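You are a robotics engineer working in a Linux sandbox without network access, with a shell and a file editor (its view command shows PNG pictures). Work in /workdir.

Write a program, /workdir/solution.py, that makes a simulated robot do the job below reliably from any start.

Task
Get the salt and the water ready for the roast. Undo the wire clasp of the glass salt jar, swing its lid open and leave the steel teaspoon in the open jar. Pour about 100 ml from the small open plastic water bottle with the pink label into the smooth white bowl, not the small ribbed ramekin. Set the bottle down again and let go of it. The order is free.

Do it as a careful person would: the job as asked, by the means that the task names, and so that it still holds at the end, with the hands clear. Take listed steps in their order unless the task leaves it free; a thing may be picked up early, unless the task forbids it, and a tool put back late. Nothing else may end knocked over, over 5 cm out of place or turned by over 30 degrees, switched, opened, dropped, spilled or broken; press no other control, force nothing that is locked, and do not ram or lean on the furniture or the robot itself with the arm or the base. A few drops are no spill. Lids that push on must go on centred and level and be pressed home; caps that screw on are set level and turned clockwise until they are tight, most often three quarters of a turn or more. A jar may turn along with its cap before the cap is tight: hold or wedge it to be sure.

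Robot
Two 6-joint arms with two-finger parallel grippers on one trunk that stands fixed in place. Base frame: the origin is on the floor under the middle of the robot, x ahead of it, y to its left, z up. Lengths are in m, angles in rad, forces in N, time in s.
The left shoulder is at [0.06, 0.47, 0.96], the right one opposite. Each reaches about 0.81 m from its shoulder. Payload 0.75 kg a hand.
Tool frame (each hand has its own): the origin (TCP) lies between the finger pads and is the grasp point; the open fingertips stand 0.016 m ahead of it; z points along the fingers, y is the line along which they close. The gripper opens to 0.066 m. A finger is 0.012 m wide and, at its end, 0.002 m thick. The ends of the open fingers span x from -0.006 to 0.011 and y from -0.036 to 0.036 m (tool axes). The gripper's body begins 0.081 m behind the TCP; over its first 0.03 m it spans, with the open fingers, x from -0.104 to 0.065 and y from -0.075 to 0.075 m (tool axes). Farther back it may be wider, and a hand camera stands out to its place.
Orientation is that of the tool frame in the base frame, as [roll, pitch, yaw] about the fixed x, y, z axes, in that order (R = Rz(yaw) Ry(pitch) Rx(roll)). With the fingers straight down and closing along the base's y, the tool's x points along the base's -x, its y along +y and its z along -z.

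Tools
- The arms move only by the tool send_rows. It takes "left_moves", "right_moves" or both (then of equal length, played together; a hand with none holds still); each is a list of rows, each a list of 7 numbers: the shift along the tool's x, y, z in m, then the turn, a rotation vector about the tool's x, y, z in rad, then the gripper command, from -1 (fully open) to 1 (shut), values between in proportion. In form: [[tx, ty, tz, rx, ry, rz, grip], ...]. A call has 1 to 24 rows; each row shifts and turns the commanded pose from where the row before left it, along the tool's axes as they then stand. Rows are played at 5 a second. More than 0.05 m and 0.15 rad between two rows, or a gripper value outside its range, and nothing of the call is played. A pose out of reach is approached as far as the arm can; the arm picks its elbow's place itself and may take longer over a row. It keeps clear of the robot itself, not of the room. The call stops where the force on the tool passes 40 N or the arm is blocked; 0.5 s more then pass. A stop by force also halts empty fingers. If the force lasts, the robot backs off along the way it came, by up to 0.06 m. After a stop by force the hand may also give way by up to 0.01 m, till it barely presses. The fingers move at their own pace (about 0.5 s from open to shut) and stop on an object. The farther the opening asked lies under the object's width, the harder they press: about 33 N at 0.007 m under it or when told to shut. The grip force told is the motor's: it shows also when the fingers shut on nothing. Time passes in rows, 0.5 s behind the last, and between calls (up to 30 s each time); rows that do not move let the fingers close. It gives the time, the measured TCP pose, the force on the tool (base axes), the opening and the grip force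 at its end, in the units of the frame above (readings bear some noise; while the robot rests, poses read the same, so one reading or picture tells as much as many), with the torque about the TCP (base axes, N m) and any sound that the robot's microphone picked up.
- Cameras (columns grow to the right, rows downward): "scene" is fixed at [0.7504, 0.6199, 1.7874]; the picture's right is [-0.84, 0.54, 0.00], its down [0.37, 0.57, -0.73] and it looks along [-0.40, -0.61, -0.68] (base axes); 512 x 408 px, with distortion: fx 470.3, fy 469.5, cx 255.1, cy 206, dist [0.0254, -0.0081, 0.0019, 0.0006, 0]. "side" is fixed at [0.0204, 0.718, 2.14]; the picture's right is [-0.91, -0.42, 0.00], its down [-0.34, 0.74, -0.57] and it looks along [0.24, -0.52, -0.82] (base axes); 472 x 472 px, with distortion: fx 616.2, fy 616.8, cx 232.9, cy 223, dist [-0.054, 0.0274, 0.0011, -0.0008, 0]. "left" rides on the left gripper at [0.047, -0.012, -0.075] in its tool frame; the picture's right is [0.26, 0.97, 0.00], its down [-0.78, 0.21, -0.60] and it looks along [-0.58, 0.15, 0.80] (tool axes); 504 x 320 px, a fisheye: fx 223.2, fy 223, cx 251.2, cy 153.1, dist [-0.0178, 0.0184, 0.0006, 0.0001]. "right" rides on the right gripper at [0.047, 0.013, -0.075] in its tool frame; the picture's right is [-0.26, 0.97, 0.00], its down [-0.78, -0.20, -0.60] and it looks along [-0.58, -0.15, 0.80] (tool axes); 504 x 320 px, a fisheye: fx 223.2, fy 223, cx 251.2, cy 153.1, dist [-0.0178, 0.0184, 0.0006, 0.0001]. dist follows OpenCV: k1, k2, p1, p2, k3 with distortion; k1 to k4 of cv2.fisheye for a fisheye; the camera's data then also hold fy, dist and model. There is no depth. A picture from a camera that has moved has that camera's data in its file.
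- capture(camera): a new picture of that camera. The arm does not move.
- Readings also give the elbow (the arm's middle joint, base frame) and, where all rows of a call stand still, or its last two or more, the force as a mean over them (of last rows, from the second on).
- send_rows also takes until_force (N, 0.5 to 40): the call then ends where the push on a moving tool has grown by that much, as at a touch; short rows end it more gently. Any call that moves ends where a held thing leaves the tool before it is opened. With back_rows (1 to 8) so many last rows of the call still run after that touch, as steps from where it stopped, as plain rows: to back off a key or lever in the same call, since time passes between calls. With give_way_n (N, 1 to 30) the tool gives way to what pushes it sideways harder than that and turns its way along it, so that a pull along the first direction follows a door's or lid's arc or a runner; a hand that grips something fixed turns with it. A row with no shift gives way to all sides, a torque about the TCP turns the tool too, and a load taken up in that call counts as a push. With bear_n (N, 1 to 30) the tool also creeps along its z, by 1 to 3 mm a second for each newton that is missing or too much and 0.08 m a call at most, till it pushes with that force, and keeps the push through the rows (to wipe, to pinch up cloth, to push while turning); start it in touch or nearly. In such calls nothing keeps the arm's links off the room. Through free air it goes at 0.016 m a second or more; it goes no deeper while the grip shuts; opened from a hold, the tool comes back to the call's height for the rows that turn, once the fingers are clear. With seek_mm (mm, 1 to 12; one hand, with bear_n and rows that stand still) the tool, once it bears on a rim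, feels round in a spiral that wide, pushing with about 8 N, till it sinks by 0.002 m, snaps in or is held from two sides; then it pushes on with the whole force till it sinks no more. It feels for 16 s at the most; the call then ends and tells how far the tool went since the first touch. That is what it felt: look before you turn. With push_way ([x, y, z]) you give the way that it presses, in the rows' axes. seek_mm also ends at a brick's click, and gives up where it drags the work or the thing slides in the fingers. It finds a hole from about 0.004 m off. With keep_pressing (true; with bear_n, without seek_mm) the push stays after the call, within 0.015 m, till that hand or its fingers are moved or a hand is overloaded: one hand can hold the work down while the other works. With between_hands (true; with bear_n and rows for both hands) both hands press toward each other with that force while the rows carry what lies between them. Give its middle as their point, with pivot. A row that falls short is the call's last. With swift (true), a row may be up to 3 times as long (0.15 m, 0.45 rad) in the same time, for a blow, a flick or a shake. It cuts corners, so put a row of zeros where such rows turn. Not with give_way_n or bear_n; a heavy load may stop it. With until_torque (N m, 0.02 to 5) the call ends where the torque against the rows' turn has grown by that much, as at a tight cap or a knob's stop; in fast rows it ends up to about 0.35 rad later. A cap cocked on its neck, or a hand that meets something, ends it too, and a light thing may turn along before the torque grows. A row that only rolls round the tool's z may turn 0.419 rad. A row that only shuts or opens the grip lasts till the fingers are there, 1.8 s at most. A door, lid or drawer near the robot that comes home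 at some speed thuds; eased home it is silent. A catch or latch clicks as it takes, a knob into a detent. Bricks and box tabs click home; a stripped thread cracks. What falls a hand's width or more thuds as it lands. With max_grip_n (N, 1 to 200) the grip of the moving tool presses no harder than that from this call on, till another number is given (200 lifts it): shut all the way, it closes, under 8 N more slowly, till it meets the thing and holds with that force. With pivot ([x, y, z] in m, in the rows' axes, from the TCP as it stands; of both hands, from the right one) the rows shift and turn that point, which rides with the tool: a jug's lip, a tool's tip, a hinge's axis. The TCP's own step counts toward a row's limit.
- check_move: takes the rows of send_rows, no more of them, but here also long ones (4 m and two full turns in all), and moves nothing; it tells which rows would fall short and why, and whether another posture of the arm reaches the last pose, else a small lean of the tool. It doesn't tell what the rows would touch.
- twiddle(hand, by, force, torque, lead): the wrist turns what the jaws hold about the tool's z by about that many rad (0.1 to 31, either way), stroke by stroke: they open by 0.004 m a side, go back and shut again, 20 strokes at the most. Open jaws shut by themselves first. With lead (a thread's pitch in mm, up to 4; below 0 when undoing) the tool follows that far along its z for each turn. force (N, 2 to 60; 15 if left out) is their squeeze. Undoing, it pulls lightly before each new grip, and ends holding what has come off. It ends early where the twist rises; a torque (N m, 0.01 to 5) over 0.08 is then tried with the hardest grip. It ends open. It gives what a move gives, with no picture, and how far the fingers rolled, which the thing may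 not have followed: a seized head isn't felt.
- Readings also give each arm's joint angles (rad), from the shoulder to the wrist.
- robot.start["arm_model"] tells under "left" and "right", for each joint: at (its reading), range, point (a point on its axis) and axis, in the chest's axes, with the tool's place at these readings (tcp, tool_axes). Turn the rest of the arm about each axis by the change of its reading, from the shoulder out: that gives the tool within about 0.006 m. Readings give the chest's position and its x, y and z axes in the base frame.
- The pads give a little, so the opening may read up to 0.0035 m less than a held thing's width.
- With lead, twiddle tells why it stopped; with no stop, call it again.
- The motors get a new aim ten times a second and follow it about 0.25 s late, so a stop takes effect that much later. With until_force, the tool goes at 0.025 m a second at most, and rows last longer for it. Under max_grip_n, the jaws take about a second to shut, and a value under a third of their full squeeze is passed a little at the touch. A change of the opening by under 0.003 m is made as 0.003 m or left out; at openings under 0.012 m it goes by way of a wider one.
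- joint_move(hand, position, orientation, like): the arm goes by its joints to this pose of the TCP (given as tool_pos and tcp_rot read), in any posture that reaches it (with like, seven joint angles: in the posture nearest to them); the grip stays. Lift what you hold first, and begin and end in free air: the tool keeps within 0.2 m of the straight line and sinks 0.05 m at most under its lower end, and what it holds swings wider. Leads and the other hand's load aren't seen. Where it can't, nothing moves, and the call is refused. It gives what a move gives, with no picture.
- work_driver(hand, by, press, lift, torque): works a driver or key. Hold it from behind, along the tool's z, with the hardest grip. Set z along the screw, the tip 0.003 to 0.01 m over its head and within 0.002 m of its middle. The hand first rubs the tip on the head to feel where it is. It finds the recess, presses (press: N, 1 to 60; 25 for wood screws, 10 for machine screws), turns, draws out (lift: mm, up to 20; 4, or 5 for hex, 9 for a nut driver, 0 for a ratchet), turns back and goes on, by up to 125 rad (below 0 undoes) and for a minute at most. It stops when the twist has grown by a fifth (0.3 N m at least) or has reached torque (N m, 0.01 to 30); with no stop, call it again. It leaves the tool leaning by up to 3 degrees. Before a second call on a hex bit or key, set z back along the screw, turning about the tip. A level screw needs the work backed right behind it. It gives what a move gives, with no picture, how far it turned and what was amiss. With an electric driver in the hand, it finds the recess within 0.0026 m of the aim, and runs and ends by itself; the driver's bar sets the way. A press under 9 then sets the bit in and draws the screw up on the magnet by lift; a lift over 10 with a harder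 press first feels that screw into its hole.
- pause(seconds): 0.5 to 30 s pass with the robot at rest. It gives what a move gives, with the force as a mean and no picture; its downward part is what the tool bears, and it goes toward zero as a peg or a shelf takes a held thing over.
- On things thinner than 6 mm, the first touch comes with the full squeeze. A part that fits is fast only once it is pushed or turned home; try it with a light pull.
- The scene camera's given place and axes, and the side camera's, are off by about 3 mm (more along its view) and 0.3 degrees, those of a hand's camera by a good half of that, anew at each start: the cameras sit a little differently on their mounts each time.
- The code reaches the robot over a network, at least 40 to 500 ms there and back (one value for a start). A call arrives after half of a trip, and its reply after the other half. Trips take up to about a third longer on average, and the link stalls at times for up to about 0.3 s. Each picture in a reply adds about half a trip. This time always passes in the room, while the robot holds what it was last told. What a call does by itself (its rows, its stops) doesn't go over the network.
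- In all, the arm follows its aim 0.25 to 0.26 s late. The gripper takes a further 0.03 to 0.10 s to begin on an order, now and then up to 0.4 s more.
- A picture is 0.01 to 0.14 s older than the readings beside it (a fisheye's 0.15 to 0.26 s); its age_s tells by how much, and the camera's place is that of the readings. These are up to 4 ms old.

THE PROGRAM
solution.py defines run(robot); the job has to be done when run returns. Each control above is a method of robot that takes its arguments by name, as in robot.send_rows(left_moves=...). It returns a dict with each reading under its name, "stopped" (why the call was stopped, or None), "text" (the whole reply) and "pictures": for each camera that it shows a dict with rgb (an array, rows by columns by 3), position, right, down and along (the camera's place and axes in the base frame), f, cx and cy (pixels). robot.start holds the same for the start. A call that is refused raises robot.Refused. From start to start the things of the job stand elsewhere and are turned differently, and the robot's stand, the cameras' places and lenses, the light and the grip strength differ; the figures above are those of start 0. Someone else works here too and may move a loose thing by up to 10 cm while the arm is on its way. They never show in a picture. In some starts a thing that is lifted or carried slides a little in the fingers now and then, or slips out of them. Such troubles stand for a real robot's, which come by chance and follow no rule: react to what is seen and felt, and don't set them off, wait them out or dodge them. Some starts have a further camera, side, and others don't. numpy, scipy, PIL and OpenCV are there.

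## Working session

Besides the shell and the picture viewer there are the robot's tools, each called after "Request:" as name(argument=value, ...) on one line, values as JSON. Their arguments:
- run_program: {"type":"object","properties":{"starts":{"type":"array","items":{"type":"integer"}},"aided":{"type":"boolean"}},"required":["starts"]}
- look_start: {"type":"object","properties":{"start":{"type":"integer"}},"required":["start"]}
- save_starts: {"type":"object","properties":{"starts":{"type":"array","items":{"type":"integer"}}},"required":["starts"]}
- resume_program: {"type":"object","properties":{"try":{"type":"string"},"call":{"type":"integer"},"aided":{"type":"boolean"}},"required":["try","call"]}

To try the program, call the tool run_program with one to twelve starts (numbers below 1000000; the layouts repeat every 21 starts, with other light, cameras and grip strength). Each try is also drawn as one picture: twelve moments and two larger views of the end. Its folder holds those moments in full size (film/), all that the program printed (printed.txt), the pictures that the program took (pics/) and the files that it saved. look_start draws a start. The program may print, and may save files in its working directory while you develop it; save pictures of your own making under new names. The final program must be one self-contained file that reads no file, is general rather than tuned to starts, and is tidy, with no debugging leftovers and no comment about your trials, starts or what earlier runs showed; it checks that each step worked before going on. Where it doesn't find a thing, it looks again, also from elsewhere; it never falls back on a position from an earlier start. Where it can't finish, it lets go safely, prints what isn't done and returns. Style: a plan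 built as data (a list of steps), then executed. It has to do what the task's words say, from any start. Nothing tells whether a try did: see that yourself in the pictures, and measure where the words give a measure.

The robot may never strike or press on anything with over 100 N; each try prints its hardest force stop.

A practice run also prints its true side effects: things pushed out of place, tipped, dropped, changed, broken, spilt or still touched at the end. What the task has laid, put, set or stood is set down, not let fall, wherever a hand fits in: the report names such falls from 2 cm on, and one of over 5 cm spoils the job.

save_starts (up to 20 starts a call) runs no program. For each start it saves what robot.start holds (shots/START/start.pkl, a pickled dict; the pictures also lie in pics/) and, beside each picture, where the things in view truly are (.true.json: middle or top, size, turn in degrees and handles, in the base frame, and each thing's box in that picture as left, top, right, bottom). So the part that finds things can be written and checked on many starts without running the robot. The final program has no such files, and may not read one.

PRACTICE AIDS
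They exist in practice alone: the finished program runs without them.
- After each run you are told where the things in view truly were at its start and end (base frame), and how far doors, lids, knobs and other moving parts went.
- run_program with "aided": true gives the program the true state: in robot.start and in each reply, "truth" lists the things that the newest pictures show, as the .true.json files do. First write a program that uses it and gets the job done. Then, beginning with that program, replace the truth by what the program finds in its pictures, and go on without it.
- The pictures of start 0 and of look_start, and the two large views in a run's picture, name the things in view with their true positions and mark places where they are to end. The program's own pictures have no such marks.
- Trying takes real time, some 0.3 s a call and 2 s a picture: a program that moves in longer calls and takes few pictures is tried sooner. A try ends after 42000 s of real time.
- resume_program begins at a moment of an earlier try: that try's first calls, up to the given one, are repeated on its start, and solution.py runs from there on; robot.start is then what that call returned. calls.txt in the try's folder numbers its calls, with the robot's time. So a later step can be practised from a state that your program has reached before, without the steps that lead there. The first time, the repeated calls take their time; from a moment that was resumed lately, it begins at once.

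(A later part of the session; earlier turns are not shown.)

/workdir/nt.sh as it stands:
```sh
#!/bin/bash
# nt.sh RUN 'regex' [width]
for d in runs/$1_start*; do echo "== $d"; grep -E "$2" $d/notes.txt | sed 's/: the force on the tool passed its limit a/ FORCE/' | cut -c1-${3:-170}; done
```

```bash
cd /workdir && cat x5.py && cat mk.sh && wc -l src/*.py
```

```text
def test(job):
    job.use('right'); study_jar(job); home=job.jar
    haul_jar(job, Jar(home.place+[-.1,0,0], home.yaw-np.radians(24)))
    undo_clasp(job); clear_clasp(job)
    haul_jar(job, Jar(home.place+[-.025,-.01,0], home.yaw-np.radians(18)))
    open_lid(job)
PLAN=PLAN[:1]+[Step('test',test,1,None)]
#!/bin/bash
# usage: mk.sh [extra.py] -> solution.py from src modules + dev hooks (+ experiment)
cat src/[a-l]_*.py src/dev.py $1 > solution.py && python3 -c "import ast;ast.parse(open('solution.py').read())"
   205 src/a_geom.py
   197 src/b_arm.py
   109 src/c_calib.py
   174 src/d_room.py
    52 src/dev.py
   164 src/e_find.py
   313 src/f_fit.py
   318 src/g_plan.py
   196 src/h_job.py
   249 src/i_water.py
   188 src/j_jar.py
   152 src/k_spoon.py
    49 src/l_run.py
  2366 total
```

```bash
cd /workdir && cat src/j_jar.py
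```

```text
# ---------------------------------------------------------------- the jar

CLASP_CLEAR, LID_STAYS = degrees(95, 95)


def study_clasp(job, views):
    place = job.places["jar"]
    yaw = find_clasp(views, place, 0.0) if job.jar_yaw is None else job.jar_yaw
    for _ in range(3):
        loop = Jar(place, yaw).point(CLASP_PIVOT + [0.015, 0, 0.015])
        front = np.degrees(wrap(yaw - bearing(SHOULDER[job.arm.side] - loop)))
        views = views + job.views_of(loop, 0.17, [(50, front - 60), (50, front + 60)])
        fits = [fit_clasp(views, place, guess) for guess in (yaw, *(find_clasp(views, place, a) for a in (0.0, 0.9, 2.3)))]
        (found, angle), score = max(fits, key=lambda f: f[1] + 0.03 * np.cos(f[0][0] - yaw))
        note("clasp", np.degrees([found, angle]), score)
        if score > 0.16 and abs(wrap(found - yaw)) < 0.6:
            job.jar_yaw, job.clasp, job.lid = found, angle, 0.0
            return
        yaw = found
    raise Trouble("the clasp is not to be seen")


def study_lid(job, views):
    place = job.places["jar"]
    if job.jar_yaw is not None:
        seal = job.jar.point(LID_HINGE + rot_y(-LID_OPEN) @ (SEAL_MIDDLE - LID_HINGE))
        front = np.degrees(wrap(job.jar_yaw - bearing(SHOULDER[job.arm.side] - seal)))
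        views = views + job.views_of(seal, 0.2, [(65, front)])
    (yaw, angle), score = fit_lid(views, place)
    note("lid", np.degrees([yaw, angle]), score)
    if score < 0.12:
        raise Trouble("the lid is not to be seen")
    job.jar_yaw, job.lid = yaw, angle


def study_jar(job):
    """Fit the jar, and its clasp or its open lid, in close views from the working hand."""
    views = job.locate("jar")
    (study_lid if is_open(views, job.places["jar"]) else study_clasp)(job, views)
    job.put("jar", job.places["jar"])
    job.studied = job.arm.side


def best_arm(job, planner):
    """The side whose arm does a move best, and its plan."""
    plans = {side: planner(job.room, side, job.jar) for side in job.arms}
    side = min(plans, key=lambda s: plans[s].cost + 0.3 * (s != job.arm.side))
    note("arms", {s: (p.cost, p.how) for s, p in plans.items()})
    return side, plans[side]


def go_to_jar(job, planner, what):
    """Bring the arm that does a move best to its beginning. Returns how the move is to be done."""
    side, plan = best_arm(job, planner)
    need(plan, what)
    if side != job.studied:
        job.use(side)
        study_jar(job)
        plan = need(planner(job.room, side, job.jar), what)
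    job.go(plan.path[0])
    job.studied = None
    if "jar" in job.keep_track():
        raise Trouble("the jar has been moved")
    return plan.how


def spread_clasp(job):
    """Wedge the shut fingertips between lid and clasp and open them, so that the jar takes no push."""
    how = go_to_jar(job, plan_spread, "reach the clasp")
    arm = job.arm
    arm.settle(*spread_poses(job.jar, *how)[0][0])
    place, score = fit_gap(arm.look(), job.jar, job.clasp)
    note("jar at hand", place, score, (place - job.places["jar"]) @ job.jar.axes)
    if score < 0.3:
        raise Trouble("the jar is no longer where it was seen")
    job.put("jar", place)
    arm.set_grip(SHUT, 5, max_grip_n=200)
    for shift, enough in ((0.0, 0.003), (-0.002, 0.003), (0.002, 0.004), (0.0, 0.007)):
        (_, entry, pressed), spread, off = spread_poses(Jar(job.jar.point([shift, 0, 0]), job.jar_yaw), *how)
        arm.move(*entry, step=0.006, within=0.0008)
        arm.follow([pressed], step=0.004, rest=2)
        note("wedged", shift, (arm.pose()[0] - pressed[0] - WEDGE_PRESS * UP) @ job.jar.axes, arm.read("finger_gap") * 1000)
        if (arm.pose()[0] - pressed[0])[2] - WEDGE_PRESS < enough:
            break
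    else:
        raise Trouble("the fingertips do not get in behind the clasp")
    for gap, pose in zip(SPREAD_GAPS, spread):
        arm.grip = opening(gap)
        arm.follow([pose], rest=3)
        note("spread", arm.read("finger_gap") * 1000, arm.read("grasp_force"), (arm.pose()[0] - pose[0] - WEDGE_PRESS * UP) @ job.jar.axes)
    arm.grip = opening(SPREAD_GAPS[-2])
    arm.follow(off[:1], rest=2)
    arm.follow(off[1:], step=0.008)


def haul_jar(job, goal):
    """Pinch the jar by its hinge and slide it to the goal."""
    how = go_to_jar(job, functools.partial(plan_haul, goal=goal), "take the jar by its hinge")
    arm = job.arm
    note("haul", np.degrees(how))
    arm.settle(*haul_poses(job.jar, goal, *how)[0][0])
    place, score = fit_shut_jar([arm.look()], job.places["jar"], 0.006)
    note("jar at hand", place, score, (place - job.places["jar"]) @ job.jar.axes)
    if score < 0.13:
        raise Trouble("the jar is no longer where it was seen")
    job.put("jar", place)
    enter, along, off = haul_poses(job.jar, Jar(at_height(goal.place, place[2]), goal.yaw), *how)
    arm.set_grip(opening(HINGE_GAP))
    for pose in enter[1:]:
        arm.move(*pose, step=0.006, within=0.0008)
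    gap = arm.set_grip(SHUT, 6, max_grip_n=200)
    note("hinge", gap * 1000, (arm.pose()[0] - enter[-1][0]) @ job.jar.axes)
    arm.look()
    if 0.012 < gap < 0.028:
        arm.move(*along[0], step=0.003, within=0.002)
        stopped = arm.follow(along[1:], step=0.004, turn=0.03, rest=2)
        note("hauled", stopped, arm.read("finger_gap") * 1000, (arm.pose()[0] - along[-1][0]) @ job.jar.axes)
        job.jar_yaw = goal.yaw
        job.put("jar", at_height(goal.place, place[2]))
        job.sighted.pop("jar", None)
    arm.set_grip(opening(HINGE_GAP), 4)
    p, axes = arm.pose()
    arm.follow([(p - 0.035 * axes[:, 2], axes)], step=0.008)
    study_jar(job)


def sweep_clasp(job, planner):
    """Push the loose clasp down, out of the lid's way."""
    how = go_to_jar(job, planner, "push the clasp down")
    arm, (above, *arc, off, away) = job.arm, sweep_poses(job.jar, *how)
    arm.settle(*above)
    _, score = fit_shut_jar([arm.look()], job.places["jar"], 0.008)
    note("jar at hand", _, score)
    if score < 0.13:
        raise Trouble("the jar is no longer where it was seen")
    arm.set_grip(SHUT, 5)
    arm.move(*arc[0], step=0.008)
    arm.follow(arc[1:], step=0.005)
    note("swept", (arm.pose()[0] - arc[-1][0]) @ job.jar.axes)
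    arm.follow([off, away], step=0.01)
    study_jar(job)


def undo_clasp(job):
    if job.studied is None:
        job.use(min(job.arms, key=lambda side: np.linalg.norm(job.places["jar"] - SHOULDER[side])))
        study_jar(job)
    if job.clasp < CLASP_UNDONE and not job.lid:
        spread_clasp(job)
        study_jar(job)
    if job.clasp < CLASP_UNDONE and not job.lid:
        raise Trouble("the clasp is still shut")


def clear_clasp(job):
    """Get the clasp out of the lid's way, where a hand can reach it."""
    planner = functools.partial(plan_sweep, begin=max(job.clasp - 0.45, 0.12))
    if job.clasp < CLASP_CLEAR and not job.lid and best_arm(job, planner)[1].path:
        sweep_clasp(job, planner)


def hook_lid(job):
    """Lift the lid by its wire nose with the lower finger, till it falls open against the upper one."""
    how = go_to_jar(job, plan_hook, "reach the lid")
    arm, (enter, lift, leave) = job.arm, hook_poses(job.jar, *how)
    arm.settle(*enter[0])
    arm.set_grip(opening(HOOK_GAP))
    arm.move(*enter[1], step=0.01, within=0.0008)
    arm.follow(enter[2:], step=0.005)
    note("under", (arm.pose()[0] - enter[-1][0]) @ job.jar.axes, arm.read("contact_force"))
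    job.lid = LID_OPEN
    job.put("jar", job.places["jar"])
    arm.follow(lift, step=0.008, turn=0.07, rest=3)
    note("lifted", (arm.pose()[0] - lift[-1][0]) @ job.jar.axes, arm.read("contact_force"))
    arm.follow(leave, step=0.01)


def open_lid(job):
    undo_clasp(job)
    clear_clasp(job)
    undo_clasp(job)
    if job.lid < LID_STAYS:
        hook_lid(job)
        study_jar(job)
    if job.lid < LID_STAYS:
        raise Trouble("the lid has not stayed open")
```

Request:
run_program(starts=[40,61], aided=true)

```text
start 40: the program ran to its end; ended at 239 s after 190 calls; force stops 0; side effects: none; picture: runs/031_start40/film.png
truly, at the start (base frame, m): wire clasp middle [0.663, -0.097, 1.029], turned to 0.0 degrees (shut 0.0, open 150.0); salt jar lid middle [0.606, -0.093, 1.03], turned to -0.0 degrees (shut 0.0, open 125.0); teaspoon middle [0.406, -0.009, 0.897], turned 94.0 degrees; salt jar middle [0.606, -0.093, 0.954], turned 86.0 degrees; water bottle middle [0.507, 0.272, 0.971], turned -89.0 degrees; white bowl middle [0.629, 0.056, 0.925], turned 175.0 degrees; white onion slice middle [0.333, -0.453, 0.959], turned -90.0 degrees; rosemary sprig middle [0.368, -0.473, 0.968], turned 165.0 degrees; potato chunk middle [0.313, -0.461, 0.953], turned 150.0 degrees; red pepper strip middle [0.34, -0.48, 0.944], turned -9.0 degrees; tomato wedge middle [0.344, -0.537, 0.95], turned -65.0 degrees; rosemary sprig middle [0.369, -0.368, 0.973], turned -146.0 degrees; green pepper strip middle [0.287, -0.386, 0.951], turned -23.0 degrees; potato chunk middle [0.327, -0.428, 0.939], turned -179.0 degrees; rosemary sprig middle [0.395, -0.498, 0.95], turned 126.0 degrees; tomato wedge middle [0.384, -0.532, 0.949], turned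 -5.0 degrees
truly, at the end (base frame, m): wire clasp middle [0.672, -0.104, 1.027], turned to 21.1 degrees (shut 0.0, open 150.0); salt jar lid middle [0.607, -0.095, 1.03], turned to -0.0 degrees (shut 0.0, open 125.0); teaspoon middle [0.406, -0.009, 0.897], turned 94.0 degrees; salt jar middle [0.606, -0.095, 0.954], turned 82.0 degrees; water bottle middle [0.507, 0.272, 0.971], turned -89.0 degrees; white bowl middle [0.629, 0.056, 0.925], turned 175.0 degrees; shaker cap middle [0.765, -0.175, 0.979], turned 180.0 degrees; wine bottle cap middle [0.847, -0.159, 1.189], turned -128.0 degrees; potato chunk middle [0.578, -0.227, 0.934], turned -58.0 degrees; pepper shaker middle [0.765, -0.175, 0.938], turned 180.0 degrees; white wine bottle middle [0.847, -0.159, 1.042], turned -128.0 degrees; lemon half middle [0.719, -0.201, 0.904]; potato chunk middle [0.536, -0.241, 0.955], turned 23.0 degrees; red onion slice middle [0.536, -0.216, 0.938], turned -153.0 degrees; rosemary sprig middle [0.606, -0.305, 0.955], turned -40.0 degrees; red onion slice middle [0.545, -0.227, 0.936], turned 134.0 degrees
truly, parts that move: wire clasp turns from 0 (shut) to 150 (open) degrees: 0 at the start, 0 to 21.1 on the way, 21.1 at the end; salt jar lid turns from 0 (shut) to 125 (open) degrees: -0 at the start, -0 to -0 on the way, -0 at the end; pan handle turns from 0 (shut) to 95 (open) degrees: -0 at the start, -0 to -0 on the way, -0 at the end
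Not done: test (the clasp is still shut).

start 61: the program ran to its end; ended at 213 s after 181 calls; force stops 0; side effects: none; picture: runs/031_start61/film.png
truly, at the start (base frame, m): wire clasp middle [0.663, -0.097, 1.029], turned to 0.0 degrees (shut 0.0, open 150.0); salt jar lid middle [0.606, -0.093, 1.03], turned to -0.0 degrees (shut 0.0, open 125.0); teaspoon middle [0.406, -0.009, 0.897], turned 94.0 degrees; salt jar middle [0.606, -0.093, 0.954], turned 86.0 degrees; water bottle middle [0.507, 0.272, 0.971], turned -89.0 degrees; white bowl middle [0.629, 0.056, 0.925], turned 175.0 degrees; white onion slice middle [0.333, -0.453, 0.959], turned -90.0 degrees; rosemary sprig middle [0.368, -0.473, 0.968], turned 165.0 degrees; potato chunk middle [0.313, -0.461, 0.953], turned 150.0 degrees; red pepper strip middle [0.34, -0.48, 0.944], turned -9.0 degrees; tomato wedge middle [0.344, -0.537, 0.95], turned -65.0 degrees; rosemary sprig middle [0.369, -0.368, 0.973], turned -146.0 degrees; green pepper strip middle [0.287, -0.386, 0.951], turned -23.0 degrees; potato chunk middle [0.327, -0.428, 0.939], turned -179.0 degrees; rosemary sprig middle [0.395, -0.498, 0.95], turned 126.0 degrees; tomato wedge middle [0.384, -0.532, 0.949], turned -5.0 degrees
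truly, at the end (base frame, m): wire clasp middle [0.662, -0.102, 1.029], turned to 0.0 degrees (shut 0.0, open 150.0); salt jar lid middle [0.607, -0.089, 1.03], turned to -0.0 degrees (shut 0.0, open 125.0); teaspoon middle [0.406, -0.009, 0.897], turned 94.0 degrees; salt jar middle [0.607, -0.089, 0.954], turned 77.0 degrees; water bottle middle [0.507, 0.272, 0.971], turned -89.0 degrees; white bowl middle [0.629, 0.056, 0.925], turned 175.0 degrees; shaker cap middle [0.765, -0.175, 0.979], turned 180.0 degrees; wine bottle cap middle [0.847, -0.159, 1.189], turned -128.0 degrees; white wine bottle middle [0.847, -0.159, 1.042], turned -128.0 degrees; pepper shaker middle [0.765, -0.175, 0.938], turned 180.0 degrees; potato chunk middle [0.578, -0.227, 0.934], turned -58.0 degrees; lemon half middle [0.719, -0.201, 0.904]; rosemary sprig middle [0.606, -0.305, 0.955], turned -40.0 degrees; potato chunk middle [0.536, -0.241, 0.955], turned 23.0 degrees; red onion slice middle [0.536, -0.216, 0.938], turned -153.0 degrees; green pepper strip middle [0.597, -0.277, 0.928], turned 76.0 degrees
truly, parts that move: wire clasp turns from 0 (shut) to 150 (open) degrees: 0 at the start, 0 to 0.1 on the way, 0 at the end; salt jar lid turns from 0 (shut) to 125 (open) degrees: -0 at the start, -0 to -0 on the way, -0 at the end; pan handle turns from 0 (shut) to 95 (open) degrees: -0 at the start, -0 to -0 on the way, -0 at the end
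Not done: test (the clasp is still shut).
```

```bash
cd /workdir && ./nt.sh 031 'haul|hinge|hand|wedged|spread|clasp|Trouble' 200 | head -70; ls runs/031_start40/pics | head -80 | tr '\n' ' '
```

```text
== runs/031_start40
0 v0 t0    truth clasp [0]
84 v27 t100 clasp [-2.959 -1.676] 0.457
91 v28 t110 haul [70 180]
93 v29 t111 jar at hand [0.6024 -0.0855 1.037] 0.249 [-0.0017 0.0057 0]
105 v29 t128 hinge 0.000 [-0.0006 0.001 0.0032]
130 v36 t155 clasp [-2.459 -0.3724] 0.443
138 v38 t167 jar at hand [0.6059 -0.0904 1.038] 0.576 [0.0012 -0.0002 0.001]
145 v38 t178 wedged 0.000 [-0.0015 -0.0013 0.0103] 0.000
151 v38 t186 wedged -0.002 [-0.0032 -0.0011 0.006] 0.000
157 v38 t195 wedged 0.002 [-0.0023 0.0001 0.0007] 0.000
158 v38 t197    truth clasp [12.3]
158 v38 t197 spread 10.000 0.100 [-0.0023 0.0004 0.0011]
159 v38 t198    truth clasp [21]
159 v38 t198 spread 18.000 0.100 [-0.0021 -0.0001 0.0008]
160 v38 t200 spread 26.000 0.100 [-0.0015 0.0002 0.0009]
161 v38 t201 spread 34.000 0.100 [-0.0022 0.0009 0.0011]
188 v44 t235 clasp [-7.043 19.37] 0.583
188 v44 t235 TROUBLE the clasp is still shut
== runs/031_start61
0 v0 t0    truth clasp [0]
84 v27 t95 clasp [357 -1.676] 0.440
91 v28 t104 haul [65 180]
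93 v29 t106 jar at hand [0.6094 -0.0958 1.035] 0.229 [0.0043 0.0006 -0.0015]
105 v29 t122 hinge 0.000 [-0.0005 0.0024 0.0017]
129 v36 t146 clasp [348.7 -2.235] 0.436
140 v38 t161 jar at hand [0.6062 -0.091 1.039] 0.599 [0.0011 0.0001 0.0013]
147 v38 t172 wedged 0.000 [-0.0015 -0.0015 0.0138] 0.000
153 v38 t180 wedged -0.002 [-0.0005 0.0005 0.0025] 0.000
154 v38 t182 spread 9.600 0.100 [-0.0044 0.0028 0.0021]
155 v38 t183 spread 17.800 0.000 [-0.0002 -0.0006 0.0027]
156 v38 t184 spread 25.500 0.100 [-0.0006 -0.0002 0.0026]
157 v38 t186 spread 33.700 0.000 [-0.0014 0.0005 0.0016]
179 v44 t210 clasp [348.3 -2.048] 0.431
179 v44 t210 TROUBLE the clasp is still shut
000_left.json 000_left.png 000_right.json 000_right.png 000_scene.json 000_scene.png 000_side.json 000_side.png 005_scene.json 005_scene.png 006_side.json 006_side.png 009_left.json 009_left.png 013_left.json 013_left.png 016_left.json 016_left.png 020_left.json 020_left.png 023_left.json 023_left.png 027_left.json 027_left.png 030_left.json 030_left.png 034_left.json 034_left.png 041_right.json 041_right.png 044_right.json 044_right.png 048_right.json 048_right.png 052_right.json 052_right.png 055_right.json 055_right.png 059_right.json 059_right.png 062_right.json 062_right.png 066_right.json 066_right.png 071_scene.json 071_scene.png 073_scene.json 073_scene.png 080_right.json 080_right.png 084_right.json 084_right.png 087_right.json 087_right.png 091_right.json 091_right.png 098_right.json 098_right.png 106_scene.json 106_scene.png 108_right.json 108_right.png 123_right.json 123_right.png 128_scene.json 128_scene.png 133_right.json 133_right.png 138_right.json 138_right.png 141_right.json 141_right.png 144_right.json 144_right.png 150_right.json 150_right.png 157_scene.json 157_scene.png 159_right.json 159_right.png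 
```

```bash
cd /workdir && cat src/g_plan.py | sed -n 1,215p
```

```text
# ---------------------------------------------------------------- choosing how to do each move

Plan = collections.namedtuple("Plan", "cost path how")
NO_PLAN = Plan(np.inf, None, None)


def cheapest(options, judge):
    """The best plan. Options are (cost, how), and judge(how) adds the cost of the arm's way."""
    best = NO_PLAN
    for cost, how in sorted(options, key=lambda option: option[0]):
        if cost >= best.cost - 0.05:
            break
        more, path = judge(how)
        if cost + more < best.cost:
            best = Plan(cost + more, path, how)
    return best


def degrees(*values):
    return np.radians(values)


class Jar:
    """The jar's place and the bearing of its clasp. Its own axes have x toward the clasp."""

    def __init__(self, place, yaw):
        self.place, self.yaw, self.axes = place, yaw, rot_z(yaw)

    def point(self, local):
        return self.place + np.asarray(local) @ self.axes.T

    def tool(self, tip, axes, spot=FINGERTIP):
        """The pose that puts a spot of the tool at tip, with tip and axes given in the jar's axes."""
        return self.point(tip - axes @ spot), self.axes @ axes

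    def furnish(self, room, clasp, lid):
        """Enter the jar in the room, with its clasp and its lid swung out by these angles."""
        loop = self.point(CLASP_PIVOT + np.outer([0.3, 0.65, 1], rot_y(clasp) @ (CLASP_TOP - CLASP_PIVOT)))
        plate = np.vstack([circle((0, 0), 0.037, -0.006, 12), [[0, 0, -0.006], [0.049, 0, -0.006]]])
        plate = self.point(LID_HINGE + (plate - LID_HINGE) @ rot_y(-lid).T)
        room.things["jar"] = (posts(circle(self.place, 0.042, 0, 24), 0.007, self.place[2] + MOUTH[2]) if lid
                              else posts(self.place, JAR_RADIUS - 0.001, self.place[2]))
        room.things["clasp"] = posts(loop, CLASP_HALF_WIDTH, loop[:, 2] + 0.003, loop[:, 2] - 0.01)
        room.things["lid"] = posts(plate, 0.011, plate[:, 2] + 0.008, plate[:, 2] - 0.012)


CLASP_UNDONE, CLASP_DOWN, LID_OPEN = degrees(20, 125, 125)
SPREAD_GAPS, WEDGE_PRESS = (0.01, 0.018, 0.026, 0.034), 0.0025
AT_THE_JAR = {"jar": -0.003, "clasp": ANY, "lid": ANY}


def over_clasp(lean, slant, roll):
    """Tool axes, in the jar's axes, with the hand slanted to one side and leaning in over the lid."""
    return rot([slant, 0, 0]) @ rot_y(-lean) @ tilted(0, 0, roll)


LID_EDGE = np.vstack([circle((0, 0), LID_RADIUS, z, 72) for z in (LID_TOP, LID_TOP - 0.007)])
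LID_NOSE = np.array([[x, y, -0.0075] for x in (0.047, 0.051, 0.055) for y in (-0.006, 0, 0.006)])
CLASP_INSIDE = np.linspace(*np.swapaxes(CLASP_WIRES, 0, 1), 7).reshape(-1, 3) - [0.0014, 0, 0]


@functools.cache
def wedge_seat(*how):
    """Where the shut fingertips best go between lid and clasp, in the jar's axes, and the cost of a poor hold."""
    axes, sprung = over_clasp(*how), swung(CLASP_INSIDE, CLASP_UNDONE)

    def meet(points, tips, outward, near=0.008):
        """The room between the wedge and the points, and how far its face overlaps the near ones."""
        x, y, z = np.moveaxis((points - tips[:, None]) @ axes + FINGERTIP * [1, 0, 0], -1, 0)
        overlap = np.minimum(-z, np.minimum(x + 0.001 - 0.36 * z, 0.0095 - 0.19 * z - x))
        aside = (y * np.sign(axes[0, 1]) * outward if outward else np.abs(y)) - 0.002 + 0.36 * np.minimum(z, 0)
        return np.maximum(aside, -overlap).min(1), np.where(aside < near, overlap, -1).max(1)

    def score(tips):
        rooms, overlaps = zip(meet(LID_EDGE, tips, -1), meet(CLASP_INSIDE, tips, 1), meet(LID_NOSE, tips, 0))
        room, overlap = np.min(rooms, 0), np.min([*overlaps[:2], meet(sprung, tips, 1, 1.0)[1]], 0)
        return 500 * (np.minimum(overlap, 0.006) + room) + 2000 * np.minimum(room, 0.001) - 100 * np.abs(tips[:, 1] - 0.006 * axes[1, 2])

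    seat, value = climb(score, [0.053, 0, 0], [0.006, 0.012, 0.008], 7, 3)
    return seat, 1.5 * max(6 - value, 0)


def spread_poses(jar, *how):
    """Ways of the fingertips: shut in between lid and clasp, outward as they open, and off the way they came."""
    axes, seat = over_clasp(*how), wedge_seat(*how)[0]
    outward, entry = axes[:, 1] * np.sign(axes[0, 1]), seat - 0.014 * axes[:, 2]
    wedge = [entry + 0.03 * UP, entry, seat - WEDGE_PRESS * UP]
    spread = [wedge[-1] + outward * (gap / 2 - 0.001) for gap in SPREAD_GAPS]
    off = [seat + outward * (SPREAD_GAPS[-2] / 2 + 0.002) - back * axes[:, 2] for back in (0, 0.04)]
    return [[jar.tool(tip, axes) for tip in way] for way in (wedge, spread, off)]


def plan_spread(room, side, jar):
    """A slanted wedge tends to squeeze the jar away sideways, so the hand is kept as upright as the arm allows."""
    def judge(how):
        wedge, spread, off = spread_poses(jar, *how)
        return room.judge(side, [wedge[0], wedge[-1], spread[-1], off[-1]], gap=0.0, touch={**AT_THE_JAR, "jar": ANY})

    hows = itertools.product(degrees(*range(-20, 31, 5)), degrees(*range(-60, 61, 5)), degrees(-90, 90))
    return cheapest([(wedge_seat(*how)[1] + 4 * how[1] ** 2, how) for how in hows], judge)


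HINGE_GAP = 0.036


def haul_poses(jar, goal, tilt, roll):
    """Ways of the hand: in round the jar's hinge, along with the jar's back just off the counter, and off."""
    axes = tilted(0, tilt, roll)
    corner = FINGERTIP + [0.005 * np.sign(axes[2, 0]), 0, 0]
    (p, a), (q, b) = (j.tool(LID_HINGE + [0.006, 0, 0.002], axes, corner) for j in (jar, goal))
    return ([(p - back * a[:, 2], a) for back in (0.035, 0.012, 0)],
            [(p + 0.005 * UP, a), (q + 0.005 * UP, b), (q, b)], [(q - 0.035 * b[:, 2], b)])


def plan_haul(room, side, jar, goal):
    def judge(how):
        enter, along, off = haul_poses(jar, goal, *how)
        return room.judge(side, [enter[0], enter[-1], *between(*along[:2], 0.04, 0.3), off[0]], gap=HINGE_GAP,
                          touch={**AT_THE_JAR, "jar": ANY})

    return cheapest([(((tilt - 1.1) / 0.5) ** 2, (tilt, roll)) for tilt in degrees(*range(35, 80, 5)) for roll in (0, np.pi)], judge)


def sweep_poses(jar, begin, lean, slant, roll, end):
    """The way of the shut fingertips round the clasp's pivot, between these angles."""
    axes = over_clasp(lean, slant, roll)
    arc = [CLASP_PIVOT + rot_y(a) @ [0, 0.005 * np.sin(slant), 0.038] for a in np.linspace(begin, end, 6)]
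    off = arc[-1] + rot_y(end) @ [-0.012, 0, 0.004]
    return [jar.tool(tip, axes) for tip in (arc[0] + 0.03 * UP, *arc, off, off - 0.03 * axes[:, 2] + 0.015 * UP)]


def plan_sweep(room, side, jar, begin):
    return cheapest([(((lean + 0.15) / 0.8) ** 2 + 0.3 * slant**2 + 2 * (2.36 - end), (begin, lean, slant, roll, end))
                     for lean in degrees(*range(-30, 51, 10)) for slant in degrees(*range(-75, 76, 15))
                     for roll in degrees(0, -90, 90, 180) for end in degrees(135, 120, 105, 90)],
                    lambda how: room.judge(side, sweep_poses(jar, *how), gap=0.0, touch={**AT_THE_JAR, "jar": 0.001}))


HOOK_GAP, NOSE_UNDERSIDE = 0.035, -0.0115


def hook_poses(jar, turn, tilt, roll, share):
    """Ways of the open fingers: the lower one in under the lid's nose, round the hinge, and off.

    The hand comes from turn aside of the front, and turns by this share of the lid's angle.
    """
    axes = tilted(np.pi + turn, tilt, roll)
    pad = FINGERTIP + [0, -np.sign(axes[2, 1]) * HOOK_GAP / 2, 0]
    side = np.sin(turn)
    tip = np.array([0.052 + 0.005 * abs(side) + 0.02 * max(abs(turn) - 1.5, 0), -0.009 * side,
                    NOSE_UNDERSIDE - (0.007 + 0.009 * abs(side)) / np.tan(tilt)])
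    under = tip - 0.005 * UP
    enter = [jar.tool(under - axes[:, 2] * back, axes, pad) for back in (0.04, 0.018, 0.0)]
    end = np.radians(105 + 8 * share)
    lift = [jar.tool(LID_HINGE + rot_y(-a) @ (tip - LID_HINGE), rot_y(-a * share) @ axes, pad)
            for a in np.linspace(0, end, 9)]
    p, last = lift[-1]
    off = jar.axes @ rot_y(-LID_OPEN)[:, 0] * 0.012 * share
    return enter, lift, [(p + off - last[:, 2] * back, last) for back in (0.005, 0.04)]


def plan_hook(room, side, jar):
    def judge(how):
        enter, lift, leave = hook_poses(jar, *how)
        return room.judge(side, [enter[0], enter[-1], *lift[1:], leave[-1]], gap=HOOK_GAP, touch=AT_THE_JAR)

    return cheapest([(((tilt - 1.3) / 0.35) ** 2 + 1.5 * (1 - share) + 0.5 * abs(abs(turn) - 1.2) + 3 * max(abs(turn) - 1.45, 0),
                      (turn, tilt, roll, share))
                     for turn in degrees(*range(-110, 111, 10)) for tilt in degrees(55, 65, 75, 85)
                     for roll in degrees(-90, 90) for share in (1, 0.75, 0.5, 0.25, 0)], judge)


GRIP_TILTS = degrees(64, 70, 76)
STEEPEST_POUR, BOTTLE_MASS = np.radians(98), 0.2


def bottle_posts(foot):
    return np.vstack([posts(foot, LABEL_RADIUS, TABLE + 0.125), posts(foot, 0.018, TABLE + MOUTH_Z)])


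def bottle_balls(held):
    heights, radii = np.array([0.018, 0.045, 0.075, 0.105, 0.135, 0.155]), [0.032, 0.031, 0.031, 0.03, 0.02, 0.015]
    return np.column_stack([held.foot + np.outer(heights, held.axis), radii])


def held_at(tilt):
    up = tilted(0, tilt)[2]
    return Held(np.array([0.004, 0, 0.002]) - GRIP_HEIGHT * up, up)


def holding(held, foot, axes):
    """The tool's pose that puts the held bottle at foot with these axes: z up the bottle, x away from the hand."""
    ahead = unit([0, 0, 1] - held.axis * held.axis[2])
    tool = axes @ np.array([ahead, np.cross(held.axis, ahead), held.axis])
    return foot - tool @ held.foot, tool


def bottle_poses(held, foot, azimuth):
    """The hand before the standing bottle, round it, and with the bottle raised."""
    p, axes = holding(held, foot, rot_z(azimuth))
    return [(p - 0.065 * axes[:, 2], axes), (p, axes), (p + 0.05 * UP, axes)]


def plan_bottle(room, side, foot, held):
    """How to take the bottle from this place, or to set it down there."""
    straight = bearing(foot - SHOULDER[side])
    return cheapest([(0.3 * abs(turn), straight + turn) for turn in degrees(*range(-120, 121, 10))],
                    lambda azimuth: room.judge(side, bottle_poses(held, foot, azimuth), BOTTLE_MASS, touch={"bottle": ANY}))


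def pour_pose(held, bowl, how, tilt):
    """The bottle tilted toward the bowl, its mouth short of the middle and its side just over the rim."""
    azimuth, spin, short, lift = how
```

```bash
cd /workdir && python3 -c "
from PIL import Image
a=[Image.open(f'runs/031_start40/pics/{n}_right.png') for n in ('108','123','159')]
import glob
print(sorted(glob.glob('runs/031_start40/pics/1[5-9]*png')))
W=sum(i.width for i in a)
m=Image.new('RGB',(a[0].width*2,a[0].height*2))
for k,i in enumerate(a): m.paste(i,((k%2)*i.width,(k//2)*i.height))
m=m.resize((m.width*3//2,m.height*3//2));m.save('m.png')"; sed -n 1,313p src/f_fit.py | grep -n 'LID_HINGE\|CLASP_\|JAR_RADIUS\|LID_R' | head -30
```

```text
['runs/031_start40/pics/150_right.png', 'runs/031_start40/pics/157_scene.png', 'runs/031_start40/pics/159_right.png', 'runs/031_start40/pics/190_scene.png', 'runs/031_start40/pics/195_right.png', 'runs/031_start40/pics/198_right.png']
37:def ring_score(views, centres, apart, radii=LID_RING, turn=np.eye(3)):
67:CLASP_PIVOT, LID_HINGE = np.array([0.056, 0, -0.033]), np.array([-0.054, 0, -0.013])
68:CLASP_TOP, CLASP_BAR, CLASP_HALF_WIDTH = np.array([0.06, 0, 0.009]), np.array([0.056, 0, -0.003]), 0.0115
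70:JAR_RADIUS, LID_RADIUS, LID_TOP = 0.049, 0.046, 0.005
71:TOP_ENDS, BAR_ENDS, PIVOT_ENDS = (point + np.outer([-width, width], [0, CLASP_HALF_WIDTH, 0])
72:                                  for point, width in ((CLASP_TOP, 0.85), (CLASP_BAR, 1), (CLASP_PIVOT, 1)))
73:CLASP_WIRES = np.array([TOP_ENDS, BAR_ENDS, *zip(TOP_ENDS, BAR_ENDS), *zip(BAR_ENDS, PIVOT_ENDS)])
79:    middle = LID_HINGE + swing @ (SEAL_MIDDLE - LID_HINGE)
91:    side = np.array([0, CLASP_HALF_WIDTH, 0])
92:    top, bar = CLASP_TOP - CLASP_PIVOT, CLASP_BAR - CLASP_PIVOT
95:    swung = CLASP_PIVOT + loop @ np.swapaxes(rot(np.outer(angles, [0, 1, 0])), 1, 2)
102:        clear = shown(view, pixels) & (np.linalg.norm((passing - centre)[..., :2], axis=-1) > JAR_RADIUS - 0.002)
121:    return CLASP_PIVOT + (points - CLASP_PIVOT) @ rot_y(angle).T
126:    across = np.linalg.svd([jar.point(CLASP_BAR) - view.p])[2][1:]
127:    wires, front = jar.point(swung(CLASP_WIRES, clasp)), heading(jar.yaw + np.linspace(-0.8, 0.8, 24))
132:                 for radius, inward in zip(LID_RING, (0.001, -0.001))]
```

View /workdir/m.png

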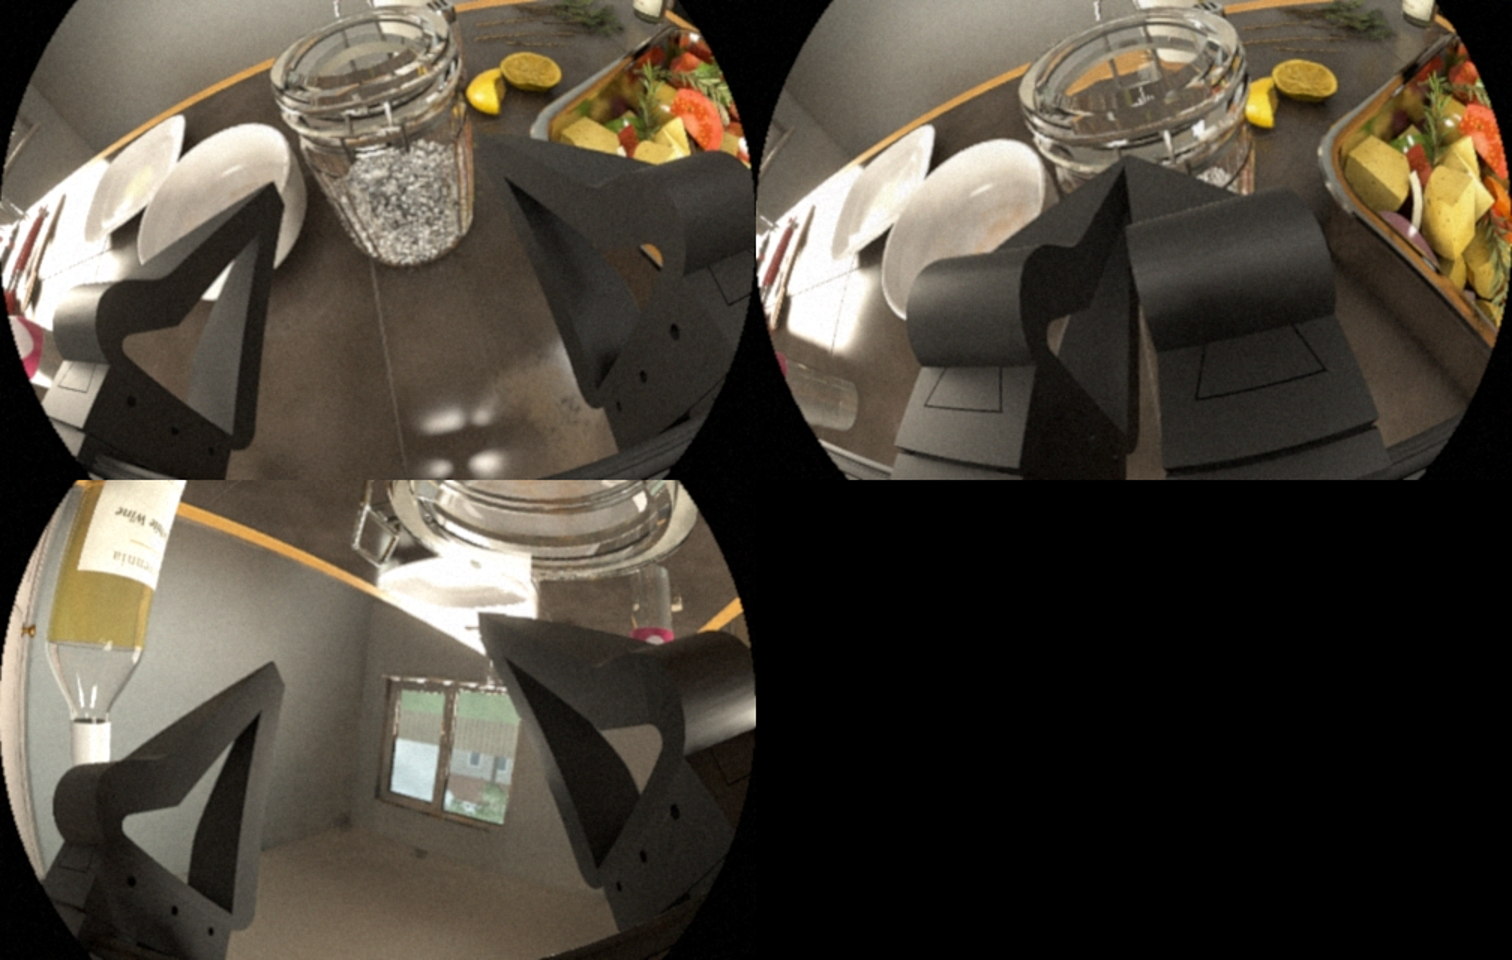

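```bash
cd /workdir
cat t64.py; cat t25.py | head -30; ./nt.sh 031 'arms' 260
```

```text
from t23 import *
room,jar0,foot,bowl,sp=world(19)
for dx,dy,turn in((0,0,0),(-.035,-.02,0),(-.035,-.02,-24),(-.035,-.02,24),(-.04,0,-24),(-.07,-.02,-24),(-.07,0,-50),(-.1,0,-24),(-.1,0,0),(-.05,0,-70)):
    jar=Jar(jar0.place+[dx,dy,0],jar0.yaw+np.radians(turn)); jar.furnish(room,0,0); p=plan_spread(room,'right',jar)
    out='%.3f %.3f %3d spread '%(dx,dy,turn)+f(p,3)+(' seat c%.1f'%wedge_seat(*p.how)[1] if p.path else '')
    out+=' sweep '+f(plan_sweep(room,'right',jar,.5),3); jar.furnish(room,CLASP_DOWN,0); out+=' hook '+f(plan_hook(room,'right',jar),3)
    print(out,flush=True)
from t23 import *
def M(q,m):
    return 9.81*np.dot([.825,.91,.41+m],[(p-SHOULDER['left'])@heading(q[0]) for p in links('left',q)[:3]])
def fake(s):
    room,jar,foot,bowl,sp=world(s); job=Job.__new__(Job); job.room=room; job.arms={'left':0,'right':0}; job.places=dict(bottle=foot,bowl=bowl,spoon=sp,jar=jar.place); job.jar_yaw=jar.yaw
    job.bare=bare_room([v for k,v in shot(s)[0].items() if k in('scene','side')],np.vstack([posts(foot,.045,0),posts(along_spoon(sp),.028,0)])[:,:3]); return job
def info(p,m): return '%.1f M%.1f e%.2f'%(p.cost,max(M(q,m) for q in p.path),min(q[2] for q in p.path))
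if __name__=='__main__':
  for s in map(int,sys.argv[1:]):
    job=fake(s); t=time.time(); p=plan_water(job); out='%2d %.1f '%(s,p.cost)
    if p.path:
        side,tilt,spot=p.how; out+='%s %.0f %s | '%(side,np.degrees(tilt),'' if spot is None else spot[:2])
        out+=' | '.join(info(plan_bottle(job.room,a,np.array(x),held_at(b)),.2) for a,b,*x in p.path)+' | pour '+info(plan_pour(job.room,side,job.places['bowl'],held_at(tilt)),.2)
    print(out,'%.1fs'%(time.time()-t),flush=True)
== runs/031_start40
84 v27 t100 arms {left:(inf None) right:(0.104 (1.222 3.142))}
130 v36 t155 arms {left:(inf None) right:(11.643 (0.524 0.873 -1.571))}
== runs/031_start61
84 v27 t95 arms {left:(inf None) right:(0.061 (1.134 3.142))}
129 v36 t146 arms {left:(inf None) right:(10.332 (0.349 0.960 -1.571))}
```

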